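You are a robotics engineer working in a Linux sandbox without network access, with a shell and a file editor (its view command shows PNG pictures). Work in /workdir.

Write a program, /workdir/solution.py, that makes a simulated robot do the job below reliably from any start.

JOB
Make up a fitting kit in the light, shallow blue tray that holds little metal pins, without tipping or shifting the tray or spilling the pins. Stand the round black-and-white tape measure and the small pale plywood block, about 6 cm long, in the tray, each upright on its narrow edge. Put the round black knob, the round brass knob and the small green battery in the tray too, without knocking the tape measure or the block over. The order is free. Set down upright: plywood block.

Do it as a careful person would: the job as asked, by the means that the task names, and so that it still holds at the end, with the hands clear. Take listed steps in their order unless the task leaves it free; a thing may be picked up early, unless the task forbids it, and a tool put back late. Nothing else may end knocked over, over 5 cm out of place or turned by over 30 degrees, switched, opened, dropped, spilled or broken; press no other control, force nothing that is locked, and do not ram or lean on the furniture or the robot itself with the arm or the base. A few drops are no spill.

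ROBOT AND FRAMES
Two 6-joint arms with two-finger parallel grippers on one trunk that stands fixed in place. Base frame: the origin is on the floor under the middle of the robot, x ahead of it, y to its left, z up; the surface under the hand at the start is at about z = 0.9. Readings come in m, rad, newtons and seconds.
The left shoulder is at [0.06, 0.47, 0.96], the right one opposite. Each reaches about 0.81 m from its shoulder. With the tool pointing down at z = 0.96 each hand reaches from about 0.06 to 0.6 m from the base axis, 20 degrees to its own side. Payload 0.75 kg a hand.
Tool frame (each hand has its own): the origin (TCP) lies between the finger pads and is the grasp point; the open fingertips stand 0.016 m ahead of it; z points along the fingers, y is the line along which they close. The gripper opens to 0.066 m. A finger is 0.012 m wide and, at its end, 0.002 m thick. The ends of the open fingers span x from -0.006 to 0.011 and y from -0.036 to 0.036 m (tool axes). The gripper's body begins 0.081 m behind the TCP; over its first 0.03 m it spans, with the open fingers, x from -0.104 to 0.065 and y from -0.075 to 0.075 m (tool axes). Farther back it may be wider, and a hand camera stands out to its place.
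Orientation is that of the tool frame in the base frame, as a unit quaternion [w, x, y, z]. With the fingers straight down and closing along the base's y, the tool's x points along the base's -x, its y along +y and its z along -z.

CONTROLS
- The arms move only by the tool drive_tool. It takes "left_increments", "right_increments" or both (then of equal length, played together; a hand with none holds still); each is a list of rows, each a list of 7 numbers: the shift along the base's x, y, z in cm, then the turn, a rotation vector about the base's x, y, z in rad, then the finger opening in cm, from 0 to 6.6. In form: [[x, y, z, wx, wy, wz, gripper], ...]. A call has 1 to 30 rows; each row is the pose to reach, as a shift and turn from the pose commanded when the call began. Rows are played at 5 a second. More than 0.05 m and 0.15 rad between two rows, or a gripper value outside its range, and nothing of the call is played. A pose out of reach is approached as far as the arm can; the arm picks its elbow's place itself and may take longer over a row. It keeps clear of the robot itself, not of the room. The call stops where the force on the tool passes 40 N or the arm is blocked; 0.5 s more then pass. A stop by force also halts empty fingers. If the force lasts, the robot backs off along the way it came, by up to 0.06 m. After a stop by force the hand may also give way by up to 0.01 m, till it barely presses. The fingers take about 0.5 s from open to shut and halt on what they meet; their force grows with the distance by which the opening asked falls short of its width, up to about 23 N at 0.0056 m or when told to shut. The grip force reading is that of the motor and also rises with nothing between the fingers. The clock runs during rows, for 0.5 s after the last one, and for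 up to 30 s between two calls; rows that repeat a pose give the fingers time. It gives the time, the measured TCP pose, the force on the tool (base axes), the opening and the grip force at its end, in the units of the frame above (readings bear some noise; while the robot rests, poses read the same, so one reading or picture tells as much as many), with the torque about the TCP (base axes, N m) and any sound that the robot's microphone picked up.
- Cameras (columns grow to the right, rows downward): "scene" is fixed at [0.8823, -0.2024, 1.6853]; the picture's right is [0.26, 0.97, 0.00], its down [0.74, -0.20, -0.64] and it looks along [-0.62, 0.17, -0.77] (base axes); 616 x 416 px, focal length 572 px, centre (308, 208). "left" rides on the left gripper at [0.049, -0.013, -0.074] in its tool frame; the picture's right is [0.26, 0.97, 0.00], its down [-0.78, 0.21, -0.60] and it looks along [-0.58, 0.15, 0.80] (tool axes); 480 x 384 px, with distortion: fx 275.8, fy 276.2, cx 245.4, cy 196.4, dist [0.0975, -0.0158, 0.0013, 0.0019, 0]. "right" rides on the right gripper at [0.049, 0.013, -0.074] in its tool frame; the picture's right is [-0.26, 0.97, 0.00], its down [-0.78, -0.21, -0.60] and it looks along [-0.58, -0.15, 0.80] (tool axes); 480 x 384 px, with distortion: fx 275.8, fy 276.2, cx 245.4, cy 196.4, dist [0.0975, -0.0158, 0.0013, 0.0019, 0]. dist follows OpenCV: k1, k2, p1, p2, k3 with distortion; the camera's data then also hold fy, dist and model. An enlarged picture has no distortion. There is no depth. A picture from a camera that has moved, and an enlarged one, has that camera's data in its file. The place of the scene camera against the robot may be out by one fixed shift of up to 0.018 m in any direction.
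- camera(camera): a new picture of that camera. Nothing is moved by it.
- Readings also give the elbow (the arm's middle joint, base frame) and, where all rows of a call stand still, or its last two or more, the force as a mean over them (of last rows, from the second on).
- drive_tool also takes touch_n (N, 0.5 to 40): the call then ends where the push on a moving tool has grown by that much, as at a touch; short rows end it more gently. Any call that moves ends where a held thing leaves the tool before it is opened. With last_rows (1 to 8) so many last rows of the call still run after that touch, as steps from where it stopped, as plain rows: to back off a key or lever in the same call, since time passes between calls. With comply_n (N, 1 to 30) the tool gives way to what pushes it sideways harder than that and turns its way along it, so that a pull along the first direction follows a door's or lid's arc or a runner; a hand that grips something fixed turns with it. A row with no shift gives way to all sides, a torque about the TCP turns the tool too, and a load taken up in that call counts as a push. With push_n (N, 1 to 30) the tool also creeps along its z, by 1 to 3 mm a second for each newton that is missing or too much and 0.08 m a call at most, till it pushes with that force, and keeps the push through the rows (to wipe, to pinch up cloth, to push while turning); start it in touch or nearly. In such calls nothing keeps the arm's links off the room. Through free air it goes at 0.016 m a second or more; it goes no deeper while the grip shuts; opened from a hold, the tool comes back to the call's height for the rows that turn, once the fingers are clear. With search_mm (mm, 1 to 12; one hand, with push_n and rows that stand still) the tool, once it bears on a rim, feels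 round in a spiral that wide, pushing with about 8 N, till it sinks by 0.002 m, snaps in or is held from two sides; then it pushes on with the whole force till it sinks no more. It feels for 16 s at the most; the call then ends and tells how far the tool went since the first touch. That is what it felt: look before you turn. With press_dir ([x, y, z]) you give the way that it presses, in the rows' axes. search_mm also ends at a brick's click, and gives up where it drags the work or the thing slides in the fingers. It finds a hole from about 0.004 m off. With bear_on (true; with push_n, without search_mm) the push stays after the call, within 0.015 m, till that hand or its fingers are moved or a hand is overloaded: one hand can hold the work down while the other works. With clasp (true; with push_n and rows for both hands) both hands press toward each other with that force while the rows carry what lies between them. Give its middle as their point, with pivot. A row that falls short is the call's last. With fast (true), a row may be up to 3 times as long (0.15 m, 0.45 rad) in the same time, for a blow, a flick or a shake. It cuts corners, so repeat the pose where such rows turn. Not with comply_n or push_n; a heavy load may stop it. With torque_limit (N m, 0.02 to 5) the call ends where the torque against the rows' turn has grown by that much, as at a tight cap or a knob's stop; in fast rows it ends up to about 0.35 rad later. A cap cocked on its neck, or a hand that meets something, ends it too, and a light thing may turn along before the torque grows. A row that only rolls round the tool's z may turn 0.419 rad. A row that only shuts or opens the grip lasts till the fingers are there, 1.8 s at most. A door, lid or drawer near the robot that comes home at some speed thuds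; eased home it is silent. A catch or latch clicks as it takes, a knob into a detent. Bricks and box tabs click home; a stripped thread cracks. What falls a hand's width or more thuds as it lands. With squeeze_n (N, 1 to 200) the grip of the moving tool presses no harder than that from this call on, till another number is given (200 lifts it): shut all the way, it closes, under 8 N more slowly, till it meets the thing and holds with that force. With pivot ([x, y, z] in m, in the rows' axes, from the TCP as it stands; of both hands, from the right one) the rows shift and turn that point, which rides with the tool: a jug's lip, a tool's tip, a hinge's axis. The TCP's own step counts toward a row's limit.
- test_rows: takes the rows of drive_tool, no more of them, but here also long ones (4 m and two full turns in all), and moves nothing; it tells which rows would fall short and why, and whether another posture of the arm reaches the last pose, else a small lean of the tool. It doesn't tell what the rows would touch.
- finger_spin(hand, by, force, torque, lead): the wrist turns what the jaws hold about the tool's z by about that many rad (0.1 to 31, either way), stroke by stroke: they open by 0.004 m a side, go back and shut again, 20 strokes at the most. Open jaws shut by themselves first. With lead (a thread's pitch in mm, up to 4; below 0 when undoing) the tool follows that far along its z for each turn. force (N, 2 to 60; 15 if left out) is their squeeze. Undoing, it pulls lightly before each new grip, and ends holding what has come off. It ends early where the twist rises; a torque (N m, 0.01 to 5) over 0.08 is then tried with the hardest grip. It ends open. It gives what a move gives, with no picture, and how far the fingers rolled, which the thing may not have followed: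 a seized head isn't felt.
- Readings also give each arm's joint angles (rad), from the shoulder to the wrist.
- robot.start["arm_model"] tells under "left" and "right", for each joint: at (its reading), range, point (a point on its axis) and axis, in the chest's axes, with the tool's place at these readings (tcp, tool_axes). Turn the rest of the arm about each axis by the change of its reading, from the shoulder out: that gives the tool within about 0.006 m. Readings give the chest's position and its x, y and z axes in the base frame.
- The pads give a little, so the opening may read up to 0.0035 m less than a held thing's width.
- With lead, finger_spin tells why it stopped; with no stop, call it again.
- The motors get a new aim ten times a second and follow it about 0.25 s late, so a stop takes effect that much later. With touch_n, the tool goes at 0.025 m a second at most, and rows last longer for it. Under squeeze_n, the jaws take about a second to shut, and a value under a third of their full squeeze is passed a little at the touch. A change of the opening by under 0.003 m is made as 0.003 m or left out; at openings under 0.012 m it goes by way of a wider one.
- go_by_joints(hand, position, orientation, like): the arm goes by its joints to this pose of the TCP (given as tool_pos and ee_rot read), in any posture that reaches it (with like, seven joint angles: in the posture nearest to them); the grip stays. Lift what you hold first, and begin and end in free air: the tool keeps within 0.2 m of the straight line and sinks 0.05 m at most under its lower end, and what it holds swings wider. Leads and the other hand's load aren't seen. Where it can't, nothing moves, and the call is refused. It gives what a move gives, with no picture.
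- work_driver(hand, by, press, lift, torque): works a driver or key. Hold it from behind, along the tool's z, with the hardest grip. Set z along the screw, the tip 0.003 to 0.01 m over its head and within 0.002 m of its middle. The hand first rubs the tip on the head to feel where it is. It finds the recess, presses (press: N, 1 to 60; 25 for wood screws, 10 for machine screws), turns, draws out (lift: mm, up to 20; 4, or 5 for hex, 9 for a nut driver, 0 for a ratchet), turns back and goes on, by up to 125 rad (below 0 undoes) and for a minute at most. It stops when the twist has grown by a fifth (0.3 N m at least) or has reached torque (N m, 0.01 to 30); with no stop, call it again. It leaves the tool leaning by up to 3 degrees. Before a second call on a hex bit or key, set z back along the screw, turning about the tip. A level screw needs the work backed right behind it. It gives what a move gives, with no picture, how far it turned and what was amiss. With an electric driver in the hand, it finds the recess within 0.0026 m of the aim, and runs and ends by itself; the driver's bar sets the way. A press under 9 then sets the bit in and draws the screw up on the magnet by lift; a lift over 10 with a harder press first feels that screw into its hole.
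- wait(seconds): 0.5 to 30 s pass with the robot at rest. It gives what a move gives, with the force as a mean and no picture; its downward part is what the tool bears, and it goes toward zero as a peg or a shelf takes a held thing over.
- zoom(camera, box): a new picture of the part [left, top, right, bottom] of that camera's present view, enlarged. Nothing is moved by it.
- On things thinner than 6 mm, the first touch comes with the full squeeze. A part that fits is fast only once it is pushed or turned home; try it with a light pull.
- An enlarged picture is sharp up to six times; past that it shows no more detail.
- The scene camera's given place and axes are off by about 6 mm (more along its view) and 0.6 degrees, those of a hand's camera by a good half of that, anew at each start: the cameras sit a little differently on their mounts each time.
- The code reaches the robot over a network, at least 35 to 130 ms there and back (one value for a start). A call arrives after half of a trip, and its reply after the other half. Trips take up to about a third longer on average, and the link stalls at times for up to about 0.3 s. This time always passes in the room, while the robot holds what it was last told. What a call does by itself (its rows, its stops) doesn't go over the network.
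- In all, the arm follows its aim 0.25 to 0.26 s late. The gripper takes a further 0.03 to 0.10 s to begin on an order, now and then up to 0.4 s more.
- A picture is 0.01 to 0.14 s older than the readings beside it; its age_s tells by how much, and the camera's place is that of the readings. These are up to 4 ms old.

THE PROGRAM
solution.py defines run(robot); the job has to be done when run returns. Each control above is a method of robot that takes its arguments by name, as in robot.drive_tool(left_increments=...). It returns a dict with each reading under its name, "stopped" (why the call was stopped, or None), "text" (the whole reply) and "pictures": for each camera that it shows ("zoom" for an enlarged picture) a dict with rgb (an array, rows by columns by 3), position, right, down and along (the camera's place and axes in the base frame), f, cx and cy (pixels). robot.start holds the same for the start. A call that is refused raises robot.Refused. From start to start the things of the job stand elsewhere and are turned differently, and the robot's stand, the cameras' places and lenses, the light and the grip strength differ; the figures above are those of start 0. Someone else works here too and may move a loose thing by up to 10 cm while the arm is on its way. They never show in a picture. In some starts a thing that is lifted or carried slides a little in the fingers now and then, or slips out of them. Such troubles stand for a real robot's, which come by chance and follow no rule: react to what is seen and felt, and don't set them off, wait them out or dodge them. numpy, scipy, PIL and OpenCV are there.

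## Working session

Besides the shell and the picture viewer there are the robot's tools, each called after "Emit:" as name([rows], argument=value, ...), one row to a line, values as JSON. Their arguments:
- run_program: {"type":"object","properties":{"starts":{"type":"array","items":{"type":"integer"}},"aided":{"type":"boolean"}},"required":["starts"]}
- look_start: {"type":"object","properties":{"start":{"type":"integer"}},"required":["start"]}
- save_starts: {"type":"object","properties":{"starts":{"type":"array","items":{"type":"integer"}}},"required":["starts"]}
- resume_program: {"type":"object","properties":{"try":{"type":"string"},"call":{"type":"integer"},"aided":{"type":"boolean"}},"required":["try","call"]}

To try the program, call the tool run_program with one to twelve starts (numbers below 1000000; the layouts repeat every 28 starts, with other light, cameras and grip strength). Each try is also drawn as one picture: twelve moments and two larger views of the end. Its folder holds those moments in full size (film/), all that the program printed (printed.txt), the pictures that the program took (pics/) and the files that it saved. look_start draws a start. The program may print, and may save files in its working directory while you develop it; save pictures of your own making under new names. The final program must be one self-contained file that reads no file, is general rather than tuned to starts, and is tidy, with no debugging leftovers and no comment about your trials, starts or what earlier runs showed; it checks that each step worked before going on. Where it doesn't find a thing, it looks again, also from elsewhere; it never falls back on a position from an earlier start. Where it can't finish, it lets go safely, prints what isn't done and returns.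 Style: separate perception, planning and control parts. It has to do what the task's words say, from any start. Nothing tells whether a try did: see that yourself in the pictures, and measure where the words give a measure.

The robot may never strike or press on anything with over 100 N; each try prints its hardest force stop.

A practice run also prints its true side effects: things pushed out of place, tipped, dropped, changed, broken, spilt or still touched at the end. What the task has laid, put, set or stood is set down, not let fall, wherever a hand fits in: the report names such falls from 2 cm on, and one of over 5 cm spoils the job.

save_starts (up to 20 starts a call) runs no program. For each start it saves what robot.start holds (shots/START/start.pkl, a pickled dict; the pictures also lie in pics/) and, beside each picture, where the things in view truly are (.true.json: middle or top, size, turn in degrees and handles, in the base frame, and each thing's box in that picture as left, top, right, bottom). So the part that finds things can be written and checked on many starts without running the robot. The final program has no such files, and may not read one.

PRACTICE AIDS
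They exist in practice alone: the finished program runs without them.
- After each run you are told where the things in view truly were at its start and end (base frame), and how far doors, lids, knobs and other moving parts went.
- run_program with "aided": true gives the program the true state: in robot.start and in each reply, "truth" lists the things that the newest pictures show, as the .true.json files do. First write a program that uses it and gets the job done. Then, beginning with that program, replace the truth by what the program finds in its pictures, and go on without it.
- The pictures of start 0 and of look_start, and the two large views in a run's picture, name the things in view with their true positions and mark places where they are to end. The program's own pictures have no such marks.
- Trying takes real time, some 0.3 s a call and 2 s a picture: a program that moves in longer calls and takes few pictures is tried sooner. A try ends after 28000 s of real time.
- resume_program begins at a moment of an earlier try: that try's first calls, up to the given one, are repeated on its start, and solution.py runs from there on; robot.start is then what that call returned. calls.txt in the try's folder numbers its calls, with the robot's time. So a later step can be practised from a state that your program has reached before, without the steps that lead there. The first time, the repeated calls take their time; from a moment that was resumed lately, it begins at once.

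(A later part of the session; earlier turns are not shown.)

View /workdir/work/a.png

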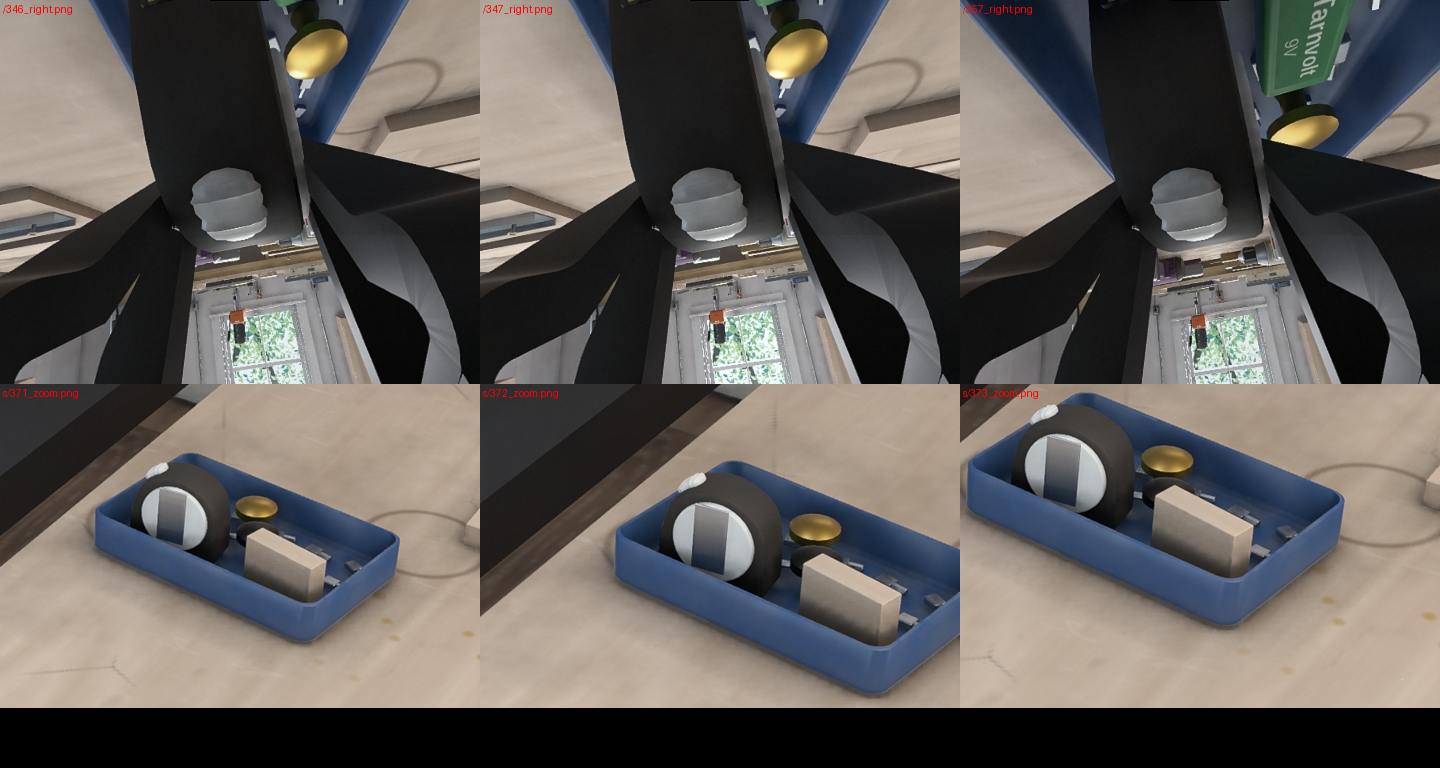

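```bash
cd /workdir && cat src/50_plan.py
```

```text
# ======================================================================================
# Planning, part 1: clearances, grips and paths.
# Everything on the bench counts as a column, so a pose that is clear can be left straight up.
# Choices are ranked by a cost in which 1 is a slight risk and NO_GO or more rules them out.
# ======================================================================================

NO_GO = 100.0
STOPOVER_COST = 1.5
REARRANGING_COST = 20.0
CLUTTER_HEIGHT = 24 * MM  # of the boards and other flat things that lie about
TALLEST = 70 * MM
HEADROOM = 22 * MM  # under a load, which may slide down in the fingers
HOVER = RIM_HEIGHT + 15 * MM
SIDE_PLAY = 5 * MM  # between each open finger and the thing
NIP = np.array([-0.5, 0, 46]) * MM  # where the tape measure is as wide as the open fingers
VIEWING_RANGE = 0.36  # of a hand's camera, for small things
LEANS = np.arange(-35, 56, 5) * DEG
STRETCHED = 0.75  # with less bend (rad) in the elbow, the arm is hard to steer


def risk(gap):
    return np.where(gap > 1 * MM, 8 * np.exp(-np.abs(gap) / (2.5 * MM)), NO_GO - gap / MM)


def least_gap(beside, above):
    return np.where((beside > 0) & (above > 0), np.sqrt(beside ** 2 + above ** 2), np.maximum(beside, above)).min(-1)


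def gap_to_thing(points, shape, pose):
    local = (points - pose[..., None, :3, 3]) @ pose[..., :3, :3]
    return least_gap(shape.flat_distance(local), local[..., 2] - shape.high[2])


def gap_to_tray(points, tray_pose, inside):
    margin = tray_margin(tray_pose, points)
    return least_gap(margin if inside else -margin - WALL, points[..., 2] - BENCH_Z - RIM_HEIGHT)


BODY_POINTS = 42


def hand_points(hand, opening):
    """Points that outline the hand in the tool's frame: first the body's, then the fingers'."""
    rail, _, camera, housing = ((part.corners.min(0), part.corners.max(0)) for part in HAND_BODIES[hand].parts)
    body = [grid(*map(np.linspace, high, low, counts))
            for (low, high), counts in ((rail, (3, 7, 1)), (camera, (2, 3, 2)), (housing, (3, 3, 1)))]
    blade = finger_pair(opening).parts[2].corners
    finger = np.vstack([*(np.linspace(blade[k], blade[k + 4], 11 if k % 2 else 5) for k in range(4)),
                        grid([30 * MM], [opening / 2, opening / 2 + 24 * MM], [-32 * MM])])
    return np.vstack([*body, finger, finger * [1, -1, 1]])


@dataclass(eq=False)
class Grip:
    """A way to hold a shape: the tool's pose and the open hand's outline, both in the shape's frame."""
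    hand: str
    shape: Shape
    pose: np.ndarray
    points: np.ndarray
    width: float
    cost: float

    @property
    def opening(self):
        return min(self.width + 2 * SIDE_PLAY, FULL_OPENING)

    @property
    def from_above(self):
        return self.pose[2, 2] < -0.55

    def backed_off(self, share=1.0):
        """The tool's pose drawn back along the fingers; at a share of 1 they are well above the thing."""
        distance = (self.shape.high[2] - self.pose[2, 3] + 34 * MM) / max(-self.pose[2, 2], 0.7)
        return shifted(self.pose, -self.pose[:3, 2] * distance * share)

    @property
    def swept(self):
        """The hand's outline on its way in along the fingers."""
        return np.vstack([self.points + (self.backed_off(share) - self.pose)[:3, 3] for share in (0, 0.3, 0.65, 1)])

    def moved(self, pose):
        return replace(self, pose=pose @ self.pose, points=transform(pose, self.points))


@cache
def grips_on(shape):
    """Grips that close level across the shape, with every lean about the line of closing.
    Unless the hand leans so far that it needs the height, they go deep, which leaves the thing room to slide."""
    grips = []
    for quarter in {ROUND: [0], 1: [0, 2], 2: [0, 1, 2, 3]}[shape.symmetry]:
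        across = 1 - quarter % 2
        width, hold = 2 * shape.high[across], shape.hold * (np.arange(3) != across)
        if width < FULL_OPENING - 5 * MM:
            for hand in HANDS:
                points = hand_points(hand, min(width + 2 * SIDE_PLAY, FULL_OPENING))
                for lean, axes in zip(LEANS, tool_axes(quarter * np.pi / 2, LEANS)):
                    depth = np.interp(lean, [35 * DEG, 45 * DEG], [7 * MM, 0])
                    hold[2] = max(shape.hold[2] - depth, 14 * MM, shape.high[2] - 24 * MM)
                    pose = make_pose(hold - axes @ PAD, axes)
                    cost = 0.8 * (lean - 5 * DEG) ** 2 + max(width - 40 * MM, 0) / (8 * MM)
                    grips.append(Grip(hand, shape, pose, transform(pose, points), width, cost))
    return grips


def resting_pose(thing):
    """The thing's pose, made level unless it is plainly tilted."""
    if tilt_of(thing.pose) > 10 * DEG:
        return thing.pose
    axes = turn_about(2, yaw_of(thing.pose))
    return make_pose(transform(thing.pose, thing.shape.hold[None])[0] - axes @ thing.shape.hold, axes)


def plan_path(survey, hand, start, goal, points, obstacles, least_height):
    """Tool poses that lead from above the start to above the goal, as low as the obstacles allow.
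    The tool goes straight if it can; else the wrist swings about the shoulder, on one of several arcs."""
    kinematics, ends = survey.kinematics[hand], np.array([start, goal])
    wrists = ends[:, :3, 3] - ends[:, :3, 2] * kinematics.hand - kinematics.shoulder
    yaws = bearing(wrists) + wrapped(yaw_of(ends) - bearing(wrists))
    leans = turn_about(2, -yaws) @ ends[:, :3, :3]
    shares, radii, bearings, heights, yaws = np.linspace(*np.c_[[0, 1], length(wrists[:, :2]), bearing(wrists), ends[:, 2, 3], yaws], 61).T
    axes = turn_about(2, yaws) @ [rotation(share * rotation_vector(leans[1] @ leans[0].T)) @ leans[0] for share in shares]
    line = np.linspace(*ends[:, :2, 3], len(shares))
    arcs = [(radii + bulge * MM * np.sin(np.pi * shares))[:, None] * np.c_[np.cos(bearings), np.sin(bearings)]
            + kinematics.shoulder[:2] + axes[:, :2, 2] * kinematics.hand for bulge in (0, -30, 30, -60, 60, -100, 100, -150)]
    for height, beside, above in ((least_height, 18 * MM, HEADROOM), (RIM_HEIGHT, 14 * MM, 17 * MM), (RIM_HEIGHT, 4 * MM, 10 * MM)):
        paths = []
        for track in (line, *((line + arc) / 2 for arc in arcs[:5]), *arcs):
            poses = make_pose(np.c_[track, heights], axes)
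            swept = transform(poses, points)
            ground = np.full(swept.shape[:2], BENCH_Z + height)
            for thing in obstacles:
                over = thing.shape.flat_distance(transform(inverse(level_pose(thing.middle, yaw_of(thing.pose))), swept)) < beside
                ground[over] = np.maximum(ground[over], transform(thing.pose, thing.shape.corners)[:, 2].max())
            needed = ndimage.maximum_filter1d(heights + np.maximum(ground + above - swept[..., 2], 0).max(1), 3)
            poses[:, 2, 3] = np.minimum(np.maximum.accumulate(needed), np.maximum.accumulate(needed[::-1])[::-1])
            joints = survey.joints_for(hand, poses)
            if kinematics.slack(joints).min() > -0.06 and np.abs(np.diff(joints, axis=0)).max() < 0.4:
                stretch = np.maximum(STRETCHED - kinematics.bend(joints), 0).mean()
                paths.append((poses[:, 2, 3].max() + 0.25 * length(track - line).max() + 0.2 * stretch, poses))
        if paths:
            return min(paths, key=lambda path: path[0])[1]
    return None


def viewing_poses(survey, hand, target, farthest=VIEWING_RANGE):
    """Tool poses within reach, well above the bench, from which the target shows between the open fingers."""
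    eye = survey.mounts[hand][:3, 3]
    sight = np.array([12, 0, 16]) * MM - eye
    turns, leans, distances = grid(np.arange(-75, 76, 15) * DEG, np.arange(-20, 36, 7) * DEG, np.arange(0.22, farthest, 0.03)).T
    axes = tool_axes(bearing(target - survey.kinematics[hand].shoulder) + turns, leans)
    poses = make_pose(target - (axes @ (eye + distances[:, None] * sight / length(sight))[..., None])[..., 0], axes)
    easy = (survey.slack(hand, poses) > 0.1) & (survey.bend(hand, poses) > STRETCHED)
    return poses[easy & (poses[:, 2, 3] > BENCH_Z + 0.125) & (poses[:, 0, 3] > 0.22)]


def most_telling(survey, hand, poses, tray, pins):
    """The viewing pose that would tell most about the arm's errors and about the unseen part of the tray's floor."""
    unseen = pins.cells[::4, ::4][pins.seen[::4, ::4] == 0]
    worths = []
    for pose, joints in zip(poses, survey.joints_for(hand, poses)):
        eye = transform(inverse(tray.pose) @ pose, survey.mounts[hand][None, :3, 3])[0]
        noise = np.repeat([1 * MM, 0.4 * DEG], 3) * (length(eye) / 0.25) ** 2
        doubt = survey.doubt((hand, joints), tray.stay) / np.outer(noise, noise)
        worths.append(np.linalg.slogdet(np.eye(6) + doubt)[1] + 0.01 * (TRAY_WALLS.entry(eye, unseen) > 1).sum())
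    return poses[np.argmax(worths)]


# ======================================================================================
# Planning, part 2: where in the tray each thing goes, in which grip and in what order.
# ======================================================================================

@dataclass(eq=False)
class Transfer:
    """One pick and place. The grip refers to `frame`, a pose within the thing's frame as it rests now."""
    thing: Thing
    frame: np.ndarray
    grip: Grip
    target: np.ndarray
    into_tray: bool

    @property
    def source(self):
        return resting_pose(self.thing) @ self.frame


@dataclass(eq=False)
class Tipping:
    """Standing a thing up where it lies. The tool's way, in the thing's frame, leads from before its round top
    onto that, then up, and on till the thing is over its base."""
    thing: Thing
    hand: str
    way: np.ndarray

    @property
    def poses(self):
        return resting_pose(self.thing) @ self.way


class Spots:
    """Ways to set one thing down: for each a grip, a pose, a cost, the outline of hand and thing,
    and what each of the waiting things adds to the cost for as long as it stays where it is."""

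    def __init__(self, shape, grips, poses, costs, waiting):
        self.grips, self.poses, self.costs = grips, poses, costs
        outlines = np.array([np.vstack([grip.points, shape.ground_plan()]) for grip in grips_on(shape)])
        self.points = transform(poses, outlines[grips]).astype(np.float32)
        self.waiting_costs = {other: risk(gap_to_thing(self.points, other.shape, np.float32(other.pose))) for other in waiting}


@dataclass(eq=False)
class Step:
    """One thing's part in a layout, which is a list of steps in their order."""
    thing: Thing
    grip: Grip
    pose: np.ndarray
    cost: float


class LayoutSearch:
    """Looks for an order, and for each thing a grip and a pose in the tray, that all go together.
    A thing that has no place is left out."""

    def __init__(self, planner, things):
        self.planner, self.things, self.random = planner, things, planner.random
        self.fixed = [other for other in planner.lookout.resting() if other not in things]
        self.pick_costs = {thing: planner.pick_costs(thing) for thing in things}
        self.stopovers = {thing: planner.stopovers(thing, thing.shape) for thing in things}

    def total(self, layout):
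        return sum(step.cost for step in layout) + NO_GO * (len(self.things) - len(layout))

    def grip_costs(self, thing, later=()):
        """What it costs to get the thing into each grip, at once or after a stopover, while the later things still wait."""
        counted = [True] + [other in self.fixed or other in later for other in self.planner.lookout.resting(thing)]
        return np.minimum(self.pick_costs[thing][counted].sum(0).min(1), [cost for cost, _ in self.stopovers[thing]])

    def transfer_for(self, step):
        """The transfer that takes this step, or the stopover that has to come before it."""
        index = grips_on(step.thing.shape).index(step.grip)
        costs = self.pick_costs[step.thing].sum(0)[index]
        detour_cost, detour = self.stopovers[step.thing][index]
        if detour_cost < costs.min():
            return detour
        return Transfer(step.thing, step.thing.shape.like_turns[costs.argmin()], step.grip, step.pose, True)

    def spots(self, thing, poses, chance):
        grips, poses, costs = self.planner.spots_among(thing, poses, self.fixed, self.grip_costs(thing), chance)
        return Spots(thing.shape, grips, poses, costs, [other for other in self.things if other is not thing])

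    def improve(self, order, spots, chosen, chances):
        """Move each thing in turn to its best spot among the others, by less and less chance."""
        for chance in chances:
            layout = []
            for rank, thing in enumerate(order):
                own, later = spots[thing], [other for other in self.things if other not in order[:rank + 1]]
                costs = own.costs + self.grip_costs(thing, later)[own.grips] + sum(own.waiting_costs[other] for other in later)
                for step in layout:
                    costs += risk(gap_to_thing(own.points, step.thing.shape, np.float32(step.pose)))
                    costs += 0.15 * (step.thing.must_stand and not thing.must_stand)
                hindrance = sum(risk(gap_to_thing(spots[other].points[chosen[other]], thing.shape, np.float32(own.poses)))
                                for other in order[rank + 1:] if other in chosen)
                best = chosen[thing] = np.argmin(costs + hindrance - chance * self.random.gumbel(size=len(costs)))
                layout.append(Step(thing, grips_on(thing.shape)[own.grips[best]], own.poses[best], costs[best]))
        return layout

    def refined(self, layout, shift, turn):
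        spots = {step.thing: self.spots(step.thing, self.planner.scattered(step.pose, 150, shift, turn), 0.3) for step in layout}
        chosen = {step.thing: np.abs((spots[step.thing].poses - step.pose) * [1, 1, 1, 30]).sum((1, 2)).argmin()
                  for step in layout if len(spots[step.thing].costs)}
        return self.improve(list(chosen), spots, chosen, (0.1, 0, 0, 0))

    def best(self, earlier):
        """The earlier layout, adjusted, if it still serves; else the best of it and of many new drafts."""
        kept = self.refined(earlier, 4 * MM, 8 * DEG)
        if self.total(kept) < min(sum(step.cost for step in earlier) + 1, NO_GO):
            return kept
        spots = {}
        for thing in self.things:
            places = self.random.uniform(-1, 1, (20000, 3)) * [*(TRAY_HALF - 15 * MM), np.pi]
            poses = level_pose(np.c_[places[:, :2], np.full(len(places), FLOOR_HEIGHT)], places[:, 2])
            spots[thing] = self.spots(thing, self.planner.lookout.tray.pose @ poses, 1.0)
        things = [thing for thing in self.things if len(spots[thing].costs)]
        drafts = [self.improve(list(self.random.permutation(things)), spots, {}, (1.0, 0.4, 0, 0)) for _ in range(len(things) ** 3 + 2)]
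        for count, shift, turn in ((8, 7 * MM, 14 * DEG), (3, 4 * MM, 8 * DEG)):
            drafts = [self.refined(draft, shift, turn) for draft in sorted(drafts, key=self.total)[:count]]
        return min([kept, *drafts], key=self.total)


class Planner:
    def __init__(self, survey, lookout):
        self.survey, self.lookout = survey, lookout
        self.random = np.random.default_rng(0)
        self.layout = []

    def reach_cost(self, hand, poses):
        kinematics = self.survey.kinematics[hand]
        down, hovering = (self.survey.joints_for(hand, shifted(poses, height * UP)) for height in (0, HOVER))
        slack = np.minimum(kinematics.slack(down), kinematics.slack(hovering))
        stretch = np.interp(kinematics.bend(hovering), [0.3, 0.45, STRETCHED + 0.05], [3, 0.5, 0])
        return np.where(slack > 0, 1.5 * np.exp(-np.abs(slack) / 0.06) + stretch, NO_GO)

    def hand_cost(self, grip, poses, inside, obstacles):
        """The cost of having the open hand in this grip, for each of these poses of the thing."""
        costs = self.reach_cost(grip.hand, poses @ grip.pose)
        usable = costs < NO_GO
        points = transform(poses[usable], grip.points)
        costs[usable] += (risk(gap_to_tray(points, self.lookout.tray.pose, inside))
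                          + np.interp(points[:, :BODY_POINTS, 2].min(1) - BENCH_Z - CLUTTER_HEIGHT,
                                      np.array([-16, -15, 0, 4, 10]) * MM, [NO_GO, 12, 6, 1, 0])
                          + sum(risk(gap_to_thing(points, other.shape, other.pose)) for other in obstacles))
        return costs

    def pick_costs(self, thing):
        """For each grip and each turn at which the thing looks the same, the cost of picking it up:
        first by itself, and then what each of the other things adds to that."""
        obstacles = self.lookout.resting(thing)
        poses, inside = resting_pose(thing) @ thing.shape.like_turns, tray_margin(self.lookout.tray.pose, thing.middle) > 0
        costs = []
        for grip in grips_on(thing.shape):
            approach = transform(poses, grip.swept)
            twist = self.survey.joints_for(grip.hand, poses @ grip.pose)[:, 5]
            costs.append([self.hand_cost(grip, poses, inside, ()) + 0.03 * twist ** 2
                          + NO_GO * (self.survey.slack(grip.hand, poses @ grip.backed_off()) < 0),
                          *(risk(gap_to_thing(approach, other.shape, other.pose) - 2 * MM) for other in obstacles)])
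        return np.swapaxes(costs, 0, 1)

    def pin_room(self, shape, poses):
        """How far the shape's foot is from the nearest pin; negative if it covers one."""
        foot = shape.ground_plan(PIN_HEIGHT)
        return (self.lookout.pins.room(self.lookout.tray.pose, transform(poses, foot)) - depth_within(foot, foot)).min(-1)

    def footing_cost(self, thing, poses, obstacles):
        """The cost of the thing's resting at these poses in the tray. Only what can't topple may lie on pins."""
        shape = thing.shape
        points = transform(poses, shape.ground_plan())
        on_pins = NO_GO if thing.must_stand else 4.0 if shape.symmetry == ROUND or shape.high[2] > 2 * shape.high[1] else 0.7
        return (np.minimum(risk(self.pin_room(shape, poses) + 0.9 * MM), on_pins)
                + risk(tray_margin(self.lookout.tray.pose, points).min(-1))
                + sum(risk(gap_to_thing(points, other.shape, other.pose)) for other in obstacles))

    def luckiest(self, costs, count, chance):
        """The indices of about the cheapest, with a chance for others."""
        ranks = np.argsort(costs - chance * self.random.gumbel(size=len(costs)))[:count]
        return ranks[costs[ranks] < NO_GO]

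    def spots_among(self, thing, poses, obstacles, grip_costs, chance):
        """The grips, poses and costs of about the best ways to set the thing down at one of these poses."""
        footing = self.footing_cost(thing, poses, obstacles)
        kept = self.luckiest(footing, 900, 2 * chance)
        grips = np.flatnonzero(grip_costs < NO_GO)
        costs = np.array([footing[kept] + grip.cost + self.hand_cost(grip, poses[kept], True, obstacles)
                          for grip in np.array(grips_on(thing.shape))[grips]]).reshape(len(grips), len(kept))
        rows, columns = np.divmod(self.luckiest((costs + grip_costs[grips, None]).ravel(), 900, chance), max(len(kept), 1))
        return grips[rows], poses[kept[columns]], costs[rows, columns]

    def scattered(self, pose, count, shift, turn):
        """The level pose itself, and others around it."""
        steps = self.random.normal(size=(count, 3)) * self.random.random((count, 1)) * (np.arange(count) > 0)[:, None]
        return level_pose(pose[:3, 3] + steps * [shift, shift, 0], yaw_of(pose) + steps[:, 2] * turn)

    def bench_places(self, thing, shape):
        """Poses on the free bench, among the places where things have stood or nearer the robot, and their costs."""
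        lookout = self.lookout
        known = np.vstack([transform(lookout.tray.pose, TRAY_WALLS.corners), *(stay.pose[:3, 3] for stay in self.survey.stays)])
        known = np.vstack([known, known - [0.1, 0, 0]])
        places = self.random.uniform([*known[:, :2].min(0), BENCH_Z], [*known[:, :2].max(0), BENCH_Z], (8000, 3))
        places = places[depth_within(known, places) > 0]
        poses = level_pose(places, self.random.uniform(-np.pi, np.pi, len(places)))
        points = transform(poses, shape.ground_plan())
        room = np.maximum(lookout.bench.room(np.eye(4), points), 25 * MM - thing.shape.flat_distance(transform(inverse(thing.pose), points)))
        costs = (risk(room.min(-1) / 2 - 3 * MM) + risk(gap_to_tray(points, lookout.tray.pose, False) / 3)
                 + sum(risk(gap_to_thing(points, other.shape, other.pose) / 3) for other in lookout.resting(thing))
                 + 2 * length(places - thing.middle) + 2 * length(places - lookout.tray.middle) + 2 * length(places[:, :2]))
        kept = self.luckiest(costs, 600, 0.5)
        return poses[kept], costs[kept]

    def stopovers(self, thing, shape):
        """For each grip on the shape: the cost of getting the thing into it by way of a free place on the bench,
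        and the transfer to that place. If the shape is the upright stance of a thing that lies, this stands it up."""
        others, (poses, costs) = self.lookout.resting(thing), self.bench_places(thing, shape)
        frame = np.eye(4) if shape is thing.shape else thing.shape.upright
        firsts, arrivals = [], []
        for grip, picks in zip(grips_on(thing.shape), self.pick_costs(thing).sum(0)):
            grip = replace(grip.moved(inverse(frame)), shape=shape)
            if picks.min() < NO_GO and grip.from_above:
                firsts.append((thing.shape.like_turns[picks.argmin()] @ frame, grip))
                arrivals.append(STOPOVER_COST + costs + picks.min() + grip.cost + self.hand_cost(grip, poses, False, others))
        if not np.size(arrivals):
            return [(NO_GO, None)] * len(grips_on(shape))
        options = []
        for grip in grips_on(shape):
            totals = arrivals + self.hand_cost(replace(grip, points=grip.swept), poses, False, others)
            first, place = np.unravel_index(totals.argmin(), totals.shape)
            options.append((totals.min(), Transfer(thing, *firsts[first], poses[place], False)))
        return options

    def standing_up(self, thing):
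        """The transfer that stands a fallen thing up on the bench, or else one that lays it where that can be done."""
        lying = [option for option, grip in zip(self.stopovers(thing, thing.shape), grips_on(thing.shape))
                 if grip.moved(inverse(thing.shape.upright)).from_above]
        for options in (self.stopovers(thing, thing.stances[0]), lying):
            cost, transfer = min(options, key=lambda option: option[0], default=(NO_GO, None))
            if cost < NO_GO:
                return transfer
        return None

    def tipping_up(self, thing):
        """Lying flat, the tape measure is too wide to grip. But nipped between the fingertips near its round top,
        it swings onto its base as they rise."""
        upright, inside = resting_pose(thing) @ thing.shape.upright, self.lookout.over_tray(thing, thing.pose)
        nip = transform(upright, NIP[None])[0] - 4 * MM * UP
        ahead = level_pose(nip, bearing(-upright[:3, 2]))
        rise = BENCH_Z + FLOOR_HEIGHT * inside + NIP[2] - nip[2]
        way = ahead @ make_pose(np.array([[-14 * MM, 0, 0], [8 * MM, 0, 0], [8 * MM, 0, rise], [22 * MM, 0, rise]]))
        options = []
        for hand, (side, lean) in product(HANDS, grid([-1, 1], LEANS[LEANS >= 0])):
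            axes = tool_axes(np.pi * (side < 0), side * lean)
            pose = make_pose(-axes @ [3.5 - 5 * side, 0, 16] * MM, axes)
            grip = Grip(hand, thing.shape, pose, transform(pose, hand_points(hand, FULL_OPENING)), FULL_OPENING, 6 * (lean - 40 * DEG) ** 2)
            cost = grip.cost + self.hand_cost(grip, way, inside, self.lookout.resting(thing)).max()
            options.append((cost, Tipping(thing, hand, inverse(resting_pose(thing)) @ way @ pose)))
        cost, tipping = min(options, key=lambda option: option[0])
        return tipping if cost < NO_GO else None

    def lay_out(self, things, surcharge):
        """The cost of the best layout for these things, that layout, and the transfer with which it begins."""
        search = LayoutSearch(self, things)
        layout = search.best([step for step in self.layout if step.thing in things])
        return search.total(layout) + surcharge, layout, search.transfer_for(layout[0]) if layout else None

    def next_move(self, things, placed):
        """What to do next toward having these things in the tray; None if nothing can be done for any.
        One of the placed things is moved again if it takes the room that another needs."""
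        fallen = [thing for thing in things if thing.must_stand and thing.shape is not thing.stances[0]]
        for thing in fallen:
            if move := self.standing_up(thing) if grips_on(thing.shape) else self.tipping_up(thing):
                return move
        things, placed = ([thing for thing in group if grips_on(thing.shape) and thing not in fallen] for group in (things, placed))
        plans = [self.lay_out(things, 0)]
        if plans[0][0] > REARRANGING_COST:
            plans += [self.lay_out([*things, again], REARRANGING_COST) for again in placed]
        _, self.layout, transfer = min(plans, key=lambda plan: plan[0])
        return transfer

    def landing(self, transfer, load_pose):
        """The tool's pose for setting the load down at or near the target, as it sits in the fingers now:
        level if the arm can manage that, else on an edge. None if it can't be done there."""
        grip, others = transfer.grip, self.lookout.resting()
        poses = self.scattered(transfer.target, 200, 4 * MM, 6 * DEG)
        costs = length(poses[:, :3, 3] - transfer.target[:3, 3]) / (4 * MM) + np.abs(wrapped(yaw_of(poses) - yaw_of(poses[0]))) / (8 * DEG)
        if transfer.into_tray:
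            costs += self.footing_cost(transfer.thing, poses, others)
            poses[:, 2, 3] += PIN_HEIGHT * (self.pin_room(grip.shape, poses) < 0.5 * MM)
        else:
            costs += sum(risk(gap_to_thing(transform(poses, grip.shape.ground_plan()), other.shape, other.pose)) for other in others)
        slide = inverse(grip.pose @ load_pose)
        options = []
        for swing in np.linspace(0, 1, 5)[:, None] * rotation_vector(slide[:3, :3].T):
            tilt = make_pose(-(grip.shape.corners @ rotation(swing)[2]).min() * UP, rotation(swing))
            held = grip.moved(tilt @ slide)
            held = held.moved(make_pose(max(1.5 * MM - held.points[:, 2].min(), 0) * UP))
            totals = costs + (length(swing) / (6 * DEG)) ** 2 + self.hand_cost(held, poses, transfer.into_tray, others)
            options.append((totals.min(), poses[totals.argmin()] @ held.pose))
        cost, pose = min(options, key=lambda option: option[0])
        return pose if cost < NO_GO else None
```

```bash
cd /workdir && cat src/60_arm.py src/70_job.py; cat work/topple2.py
```

```text
# ======================================================================================
# Control, part 1: one arm.
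# Each soft joint sags under the arm's weight and trails its command by its friction, so the
# command has to lead it by that much, and to let up once it has arrived.
# ======================================================================================

class Setback(Exception):
    """A step did not work out."""


class Halted(Setback):
    """The robot has cut a move short."""


class Arm:
    GIVE = np.array([5, 7, 4.4, 25, 11, 40]) * 1e-3  # rad per N m
    ROW_TIME = 0.2
    TURN_RADIUS = 0.22  # a turn takes as long as a shift along an arc of this radius

    def __init__(self, robot, survey, hand):
        self.robot, self.survey, self.hand = robot, survey, hand
        self.kinematics = survey.kinematics[hand]
        self.opening = FULL_OPENING
        self.load, self.load_pose, self.load_width = None, None, 0.0
        self.trim = np.zeros((2, 6))  # learnt extra lead of each joint, going down and going up
        self.aim = self.read(robot.start)

    @property
    def pose(self):
        return self.survey.tool_pose(self.hand, self.joints)

    @property
    def slipped(self):
        return self.load is not None and self.width < self.load_width - 6 * MM

    def read(self, reply):
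        """Take in the readings; gives the commanded joint angles that the motors' torques speak of."""
        self.joints = self.kinematics.from_reading(reply[f"{self.hand}_joint angles"])
        self.width = reply[f"{self.hand}_width"]
        _, points, axes = self.kinematics.chain(self.joints)
        force = reply.get(f"{self.hand}_mean force", reply[f"{self.hand}_wrist_force"])
        torques = np.cross(axes, points[4] - points) @ force + axes @ reply[f"{self.hand}_wrist_torque"]
        return self.joints - self.GIVE * torques - self.sag(self.joints)

    def sag(self, joints, load=None):
        """How far the joints give under the load, and under that part of the arm's mass which the motors don't offset."""
        tool, points, axes = self.kinematics.chain(joints)
        masses = ((0.3, points[2], 2), (0.19, points[4], 3), (0.27, tool[:3] @ [-0.015, 0, -0.11, 1], 6),
                  (load.mass if load else 0.0, tool[:3, 3], 6))
        return self.GIVE * sum((axes * np.cross(place - points, -9.81 * mass * UP)).sum(1) * (np.arange(6) < bearers)
                               for mass, place, bearers in masses)

    def lead(self, joints, directions):
        """How far the command must be from the joints to keep them going in these directions (0 for at rest)."""
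        reach = length((self.kinematics.chain(joints)[1][4] - self.kinematics.shoulder)[:2])
        down = self.trim[0] - np.array([1.7, 12 + 28 * reach, 7.5, 2.7, 4, 2]) * 1e-3
        up = self.trim[1] + np.array([1.7, 7 + 15 * reach, 7.5, 2.7, 4, 2]) * 1e-3
        return np.select([directions < 0, directions > 0], [down, up], self.trim.mean(0)) - self.sag(joints, self.load)

    def drive(self, aims, **options):
        """Play the joint aims as rows, with rows put in wherever a step would be too long."""
        poses, steps = [self.kinematics.forward(self.aim)], [self.aim]
        for aim in aims:
            twist = twist_between(poses[-1], self.kinematics.forward(aim))
            count = 1 + int(max(length(twist[:3]) / 0.045, length(twist[3:]) / 0.135))
            steps += list(np.linspace(steps[-1], aim, count + 1)[1:])
            poses += [self.kinematics.forward(step) for step in steps[-count:]]
        for first in range(0, len(steps) - 1, 30):
            rows = [[*map(float, twist_between(poses[first], pose) * [100, 100, 100, 1, 1, 1]), round(self.opening * 100, 3)]
                    for pose in poses[first + 1:first + 31]]
            try:
                reply = self.robot.drive_tool(**{f"{self.hand}_increments": rows}, **options)
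            except self.robot.Refused as refusal:
                raise Setback(f"the {self.hand} arm refused a move ({refusal})") from refusal
            felt, sent = self.read(reply), steps[first + len(rows)]
            self.aim = felt if reply["stopped"] else sent + 0.1 * (felt - sent)
            if self.slipped:
                raise Setback(f"the {self.load.name} slipped out of the fingers")
            if reply["stopped"]:
                raise Halted(f"the {self.hand} arm was stopped ({reply['stopped']})")

    def staggered(self, path):
        """Where the arm is stretched, the friction of shoulder and elbow turning against each other reads as a force
        that would stop it. There the path is changed so that they take turns, first the one that raises the hand."""
        for before, after in zip([self.joints, *path], path):
            step = after - before
            if step[1] * step[2] > 0 or min(map(self.kinematics.bend, (before, after))) > STRETCHED:
                yield after
                continue
            count = 1 + int(abs(step[2]) / 0.07)
            lowering = np.maximum(step, 0) * [0, 1, 1, 0, 0, 0] / count
            lowering[4] = -lowering.sum()
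            for joints in np.linspace(before, after, count + 1)[1:]:
                yield from (joints - lowering, joints - lowering, joints, joints)

    def pull_along(self, path):
        """Lead the joints along the path and let up at its end; gives the directions in which they arrived."""
        path, leads, reached, directions = np.array(list(self.staggered(path))), [], self.joints, np.zeros(6)
        for joints in path:
            moves = np.abs(joints - reached) > 7e-4
            if moves[1:3].any() and self.kinematics.bend(joints) < STRETCHED:
                directions[1:3] = 0
            directions, reached = np.where(moves, np.sign(joints - reached), directions), np.where(moves, joints, reached)
            leads.append(self.lead(joints, directions))
        aims = path + leads
        self.drive([self.joints + leads[0], *aims, aims[-1], aims[-1], path[-1] + self.lead(path[-1], np.zeros(6))])
        return directions

    def follow(self, poses, speed, learn=True):
        """Go through the true tool poses, easing in and out. Without `learn`, the end may be held up by a touch."""
        poses = np.array([self.pose, *poses])
        twists = np.array([twist_between(a, b) for a, b in zip(poses, poses[1:])])
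        marks = np.append(0, np.cumsum(np.maximum(length(twists[:, :3]), self.TURN_RADIUS * length(twists[:, 3:])) + 1e-9))
        count = 2 + int(marks[-1] / (speed * self.ROW_TIME))
        paces = np.minimum(np.minimum(np.arange(count) + 0.6, np.arange(count, 0, -1) - 0.4), 2)
        waypoints = np.vstack([self.joints, self.survey.joints_for(self.hand, poses[1:])])
        path = np.array([np.interp(np.cumsum(paces) / paces.sum() * marks[-1], marks, angles) for angles in waypoints.T]).T
        for tries_left in range(4, -1, -1):
            try:
                directions = self.pull_along(path)
                break
            except Halted:
                if not tries_left or self.kinematics.bend(self.joints) > STRETCHED + 0.15:
                    raise
                path = path[length(path - self.joints).argmin():]
        if learn:
            short = np.clip(path[-1] - self.joints, -0.006, 0.006)
            self.trim = np.clip(self.trim + 0.25 * short * [directions < 0, directions > 0], -0.012, 0.012)

    def go(self, goal, speed, learn=True):
        """Go straight to the goal; gives the shift that is still missing."""
        start = self.pose
        twist = twist_between(start, goal)
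        self.follow([twisted(start, twist * share) for share in np.linspace(0, 1, 9)[1:]], speed, learn)
        return (goal - self.pose)[:3, 3]

    def descend(self, goal, speed, tolerance):
        """Go down to the goal; gives whether the tool got there, neither held up nor pushed aside."""
        missing = self.go(goal, speed)
        return length([*missing[:2], min(missing[2], 0)]) < tolerance

    def settle(self, goal):
        for _ in range(4):
            if length((goal - self.pose)[:3, 3] * [1, 1, 0.4]) < 1.3 * MM:
                return
            self.go(goal, 0.04)

    def touch_down(self, goal, deepest):
        """Lower the tool toward the goal and on, step by step, till something holds it up."""
        for depth in np.arange(1.5 * MM, deepest, 3 * MM):
            height = self.pose[2, 3]
            short = -self.go(shifted(goal, -depth * UP), 0.02, learn=False)[2]
            if short > 2 * MM and height - self.pose[2, 3] < 1.2 * MM:
                return

    def set_opening(self, opening):
        self.opening = float(np.clip(opening, 0, FULL_OPENING))
        self.drive([self.aim] * 3)

    def limit_squeeze(self, newtons):
        self.drive([self.aim], squeeze_n=newtons)

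    def let_go(self, opening):
        """Stop pressing, so that the hand stays where it is, and open the fingers."""
        self.load = None
        self.drive([self.joints + self.lead(self.joints, np.zeros(6))] * 2)
        self.set_opening(opening)


# ======================================================================================
# Control, part 2: the job.
# ======================================================================================

TRAVEL_SPEED, CARRY_SPEED, CLOSE_SPEED, TOUCH_SPEED = 0.16, 0.12, 0.05, 0.02
EASY_REACH = 0.62  # what is farther from the shoulder has to be viewed from farther off
LIGHT_SQUEEZE, FULL_SQUEEZE = 11, 200
TRIES_PER_THING = 7


@contextmanager
def carrying_on():
    """Report a setback, and go on after the block in which it came."""
    try:
        yield
    except Setback as setback:
        print(f"Setback: {setback}.")


class Job:
    def __init__(self, robot):
        self.survey = Survey(robot.start)
        self.arms = {hand: Arm(robot, self.survey, hand) for hand in HANDS}
        self.lookout = Lookout(robot, self.survey, self.arms)
        self.planner = Planner(self.survey, self.lookout)

    def done(self, thing):
        return self.lookout.in_tray(thing) and thing.stay.confirmed and (thing.stands or not thing.must_stand)

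    def travel(self, arm, goal):
        """Rise and go across to the goal, or to just above it if something is that high."""
        points = hand_points(arm.hand, arm.width)
        if arm.load:
            points = np.vstack([points, transform(arm.load_pose, np.vstack([arm.load.shape.ground_plan(), arm.load.shape.corners[::3]]))])
        path = plan_path(self.survey, arm.hand, arm.pose, goal, points, self.lookout.resting(), RIM_HEIGHT if arm.load else TALLEST)
        if path is None:
            raise Setback(f"the {arm.hand} arm has no clear way")
        if path[0, 2, 3] > arm.pose[2, 3] + 2 * MM:
            arm.go(path[0], CLOSE_SPEED)
        arm.follow(path[1:], CARRY_SPEED if arm.load else TRAVEL_SPEED)

    def park(self, arm):
        side = np.sign(arm.kinematics.shoulder[1])
        self.travel(arm, make_pose(arm.kinematics.shoulder + [0.24, side * 0.13, 0.16], tool_axes(0, 0)))
        if arm.opening < FULL_OPENING:
            arm.set_opening(FULL_OPENING)

    def calibrate(self, arm):
        """Look at the tray from several sides, to learn the arm's errors and where the pins lie."""
        tray, views = self.lookout.tray, []
        farthest = VIEWING_RANGE + max(length(tray.middle - arm.kinematics.shoulder) - EASY_REACH, 0)
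        for _ in range(5):
            poses = viewing_poses(self.survey, arm.hand, tray.middle, farthest)
            poses = [pose for pose in poses if all(length((pose @ self.survey.mounts[arm.hand] - view.pose)[:3, 3]) > 0.04 for view in views)]
            if poses:
                with carrying_on():
                    self.travel(arm, most_telling(self.survey, arm.hand, np.array(poses), tray, self.lookout.pins))
                views.append(self.lookout.hand_view(arm.hand))
                self.lookout.track(tray, views[-1])
        for view in views:
            self.lookout.confirm(tray, view, may_have_moved=False)
        self.park(arm)

    def look_by_hand(self, thing, centre, level):
        """Look for the thing around the centre with the hands' cameras, from either side."""
        for arm in sorted(self.arms.values(), key=lambda arm: length(centre - arm.kinematics.shoulder)):
            poses = viewing_poses(self.survey, arm.hand, centre)
            seen = False
            for side in (-1, 1) if len(poses) else ():
                eyes = (poses @ self.survey.mounts[arm.hand])[:, :3, 3] - centre
                turns = wrapped(yaw_of(poses) - bearing(centre - arm.kinematics.shoulder))
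                with carrying_on():
                    self.travel(arm, poses[np.argmax(eyes[:, 2] / length(eyes) ** 2 + 0.7 * side * turns)])
                view = self.lookout.hand_view(arm.hand)
                seen = (thing.stay and self.lookout.confirm(thing, view)) or self.lookout.search(thing, [(view, centre)], WORK_SPAN, level)
                if seen:
                    break
            self.park(arm)
            if seen:
                return True
        return False

    def find(self, things, level=False):
        """Look for those that aren't accounted for: near their last place, then all over the bench."""
        for thing in things:
            if thing.stay and not thing.stay.confirmed:
                self.look_by_hand(thing, np.append(thing.pose[:2, 3], BENCH_Z), level)
        for thing in self.lookout.search_bench([thing for thing in things if not (thing.stay and thing.stay.confirmed)], level):
            any(self.look_by_hand(thing, centre, level) for centre in WORK_AREA)

    def check_on(self, thing, arm):
        """A last close look before the fingers go down."""
        if not self.lookout.track(thing, self.lookout.hand_view(arm.hand), closely=True):
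            raise Setback(f"the {thing.name} is no longer where it was")

    def pick(self, transfer):
        thing, grip, arm = transfer.thing, transfer.grip, self.arms[transfer.grip.hand]
        self.travel(arm, transfer.source @ grip.backed_off())
        if moved := self.lookout.track_all(arm.hand):
            raise Setback(f"the {moved[0].name} is no longer where it was")
        arm.go(transfer.source @ grip.backed_off(), CLOSE_SPEED)
        self.check_on(thing, arm)
        source = transfer.source
        arm.set_opening(grip.opening + 4 * MM)
        arm.settle(source @ grip.backed_off(0.8))
        for share, speed in ((0.2, CLOSE_SPEED), (0, TOUCH_SPEED)):
            if not arm.descend(source @ grip.backed_off(share), speed, 6 * MM):
                raise Setback(f"the fingers met something on their way to the {thing.name}")
        arm.settle(source @ grip.pose)
        arm.set_opening(0)
        if abs(arm.width - grip.width) > 10 * MM:
            arm.set_opening(grip.opening)
            raise Setback(f"the fingers missed the {thing.name}")
        arm.load, arm.load_width = thing, arm.width
        arm.load_pose = shifted(inverse(grip.pose), (inverse(arm.pose) @ source @ grip.pose)[:3, 3] * [1, 0, 1])
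        thing.shape, thing.stay = grip.shape, None
        arm.go(shifted(arm.pose, HOVER * UP), CLOSE_SPEED)
        self.lookout.track_load(arm)

    def landing(self, arm, transfer):
        pose = self.planner.landing(transfer, arm.load_pose)
        if pose is None:
            raise Setback(f"there is no room to set the {transfer.thing.name} down")
        return pose

    def place(self, transfer):
        arm, tray = self.arms[transfer.grip.hand], self.lookout.tray
        tray_before = tray.pose
        self.travel(arm, self.landing(arm, transfer))
        self.lookout.track_load(arm)
        self.lookout.track_all(arm.hand)
        if transfer.into_tray:
            target = tray.pose @ inverse(tray_before) @ transfer.target
            transfer = replace(transfer, target=level_pose(target[:3, 3], yaw_of(target)))
        goal = self.landing(arm, transfer)
        if length((goal - arm.pose)[:2, 3]) > 10 * MM:
            self.travel(arm, goal)
        arm.settle(shifted(goal, (arm.pose[2, 3] - goal[2, 3] - 8 * MM) * UP))
        if not arm.descend(shifted(goal, 11 * MM * UP), CLOSE_SPEED, 8 * MM):
            raise Setback(f"the {transfer.thing.name} met something on its way down")
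        self.lookout.track_load(arm)
        goal = self.landing(arm, transfer)
        arm.settle(shifted(goal, 5 * MM * UP))
        arm.touch_down(goal, 12 * MM)
        self.release(arm)

    def release(self, arm):
        thing, pose = arm.load, arm.pose @ arm.load_pose
        floor = BENCH_Z + FLOOR_HEIGHT * self.lookout.over_tray(thing, pose)
        self.lookout.expect(thing, level_pose([*pose[:2, 3], np.clip(pose[2, 3], floor, floor + PIN_HEIGHT)], yaw_of(pose)))
        arm.let_go(arm.load_width + 2 * SIDE_PLAY + 2 * MM)
        arm.go(shifted(arm.pose, 25 * MM * UP), CLOSE_SPEED)

    def unload(self, transfer):
        """The last resort: lower the load onto whatever is under it."""
        arm = self.arms[transfer.grip.hand]
        with carrying_on():
            arm.touch_down(shifted(arm.pose, -6 * MM * UP), (arm.pose @ arm.load_pose)[2, 3] - BENCH_Z + 6 * MM)
        self.release(arm)

    def carry_out(self, transfer):
        """Pick and place. What can't be placed goes back to where it came from."""
        arm, source = self.arms[transfer.grip.hand], transfer.source
        way_back = replace(transfer, target=level_pose(source[:3, 3], yaw_of(source)), into_tray=self.lookout.in_tray(transfer.thing))
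        with carrying_on():
            self.pick(transfer)
        for step, way in ((self.place, transfer), (self.place, transfer), (self.place, way_back), (self.unload, transfer)):
            with carrying_on():
                if arm.load and not arm.slipped:
                    step(way)
        if arm.load:
            self.release(arm)
        self.park(arm)

    def tip_up(self, tipping):
        """The nip is light, so that the fingertips act as a hinge."""
        thing, arm = tipping.thing, self.arms[tipping.hand]
        arm.limit_squeeze(LIGHT_SQUEEZE)
        with carrying_on():
            self.travel(arm, shifted(tipping.poses[0], HOVER * UP))
            self.check_on(thing, arm)
            before, pushed_on, *swing = tipping.poses
            arm.settle(shifted(before, 25 * MM * UP))
            if not arm.descend(before, TOUCH_SPEED, 6 * MM):
                raise Setback(f"the fingers met something on their way to the {thing.name}")
            arm.settle(before)
            thing.stay.confirmed = False
            arm.go(pushed_on, TOUCH_SPEED, learn=False)
            arm.set_opening(0)
            for pose in swing:
                if arm.width < FULL_OPENING - 10 * MM:
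                    raise Setback(f"the {thing.name} slipped out of the fingers")
                arm.go(pose, TOUCH_SPEED, learn=False)
        arm.let_go(FULL_OPENING)
        arm.limit_squeeze(FULL_SQUEEZE)
        arm.go(shifted(arm.pose, 35 * MM * UP), CLOSE_SPEED)
        self.park(arm)

    def work(self):
        lookout = self.lookout
        for arm in self.arms.values():
            self.park(arm)
        lookout.search_bench([lookout.tray, *lookout.things], level=True)
        self.find([lookout.tray])
        if not lookout.tray.stay:
            raise Setback("the tray is nowhere to be seen")
        for arm in self.arms.values():
            self.calibrate(arm)
        self.find(lookout.things, level=True)
        self.find(lookout.things)
        tries = dict.fromkeys(lookout.resting(), TRIES_PER_THING)
        while True:
            lookout.track_all()
            self.find([thing for thing in tries if tries[thing]])
            for thing in tries:
                tries[thing] *= thing.stay.confirmed
            lookout.map_bench()
            placed = [thing for thing in tries if tries[thing] and self.done(thing)]
            move = self.planner.next_move([thing for thing in tries if tries[thing] and thing not in placed], placed)
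            if move is None:
                return
            tries[move.thing] -= 1
            (self.tip_up if isinstance(move, Tipping) else self.carry_out)(move)


def run(robot):
    job = Job(robot)
    with carrying_on():
        job.work()
    left_over = [thing.name for thing in job.lookout.things if not (job.lookout.tray.stay and job.done(thing))]
    print(f"Not done: {', '.join(left_over)}." if left_over else "The kit is complete.")

_run2=run
TRIES_PER_THING=14
def run(robot):
    state={'n':0}; rng=np.random.default_rng(int(robot.start['left_tool_pos'][0]*1e4))
    orig=lambda c,n:getattr(getattr(c,n),'_o',getattr(c,n))
    place,tip,nxt=orig(Job,'place'),orig(Job,'tip_up'),orig(Planner,'next_move')
    def tr():
        T=[t for t in robot.camera(camera='scene')['truth'] if t['name']=='tape measure']
        return T and (T[0]['centre'],T[0]['tilt'])
    def place2(self,t):
        if state['n']<3:
            state['n']+=1; arm=self.arms[t.grip.hand]; G=[]
            for _ in range(3000):
                W=level_pose([rng.uniform(.33,.52),rng.uniform(-.3,.0),.915],rng.uniform(-3.14,3.14)); W=W@make_pose([0,0,0],turn_about(0,rng.choice([-45,45])*DEG))
                g=W@inverse(arm.load_pose)
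                if self.survey.slack(arm.hand,g)>.1 and self.survey.slack(arm.hand,shifted(g,-.055*g[:3,2]))>.05 and self.survey.slack(arm.hand,shifted(g,.06*UP))>.1 and tray_margin(self.lookout.tray.pose,g[:3,3])<-.07 and all(length((o.middle-g[:3,3])[:2])>.09 for o in self.lookout.resting()) and transform(g,hand_points(arm.hand,.066))[:,2].min()>.915: break
            self.travel(arm,shifted(g,.04*UP)); arm.go(g,.08); arm.set_opening(.066); arm.load=None; arm.go(shifted(g,-.055*g[:3,2]),.05)
            t.thing.stay=self.survey.begin_stay(level_pose([*W[:2,3],.9],yaw_of(W)),SET_DOWN_SPREAD); print("dropped",tr())
            return
        place(self,t)
    def tip2(self,m):
        a=tr(); P=m.poses[0]; tip(self,m); print('tip',m.hand,'lean %.0f'%(np.arccos(-P[2,2].clip(-1,1))/DEG*-np.sign(P[2,0])),a,'->',tr())
    def nxt2(self,things,placed):
        m=nxt(self,[t for t in things if t.name[0]=='t'],placed)
        if m is None and not placed: print('no move',tr())
        return m
    for c,n,f,o in ((Job,'place',place2,place),(Job,'tip_up',tip2,tip),(Planner,'next_move',nxt2,nxt)): f._o=o; setattr(c,n,f)
    _run2(robot)
```

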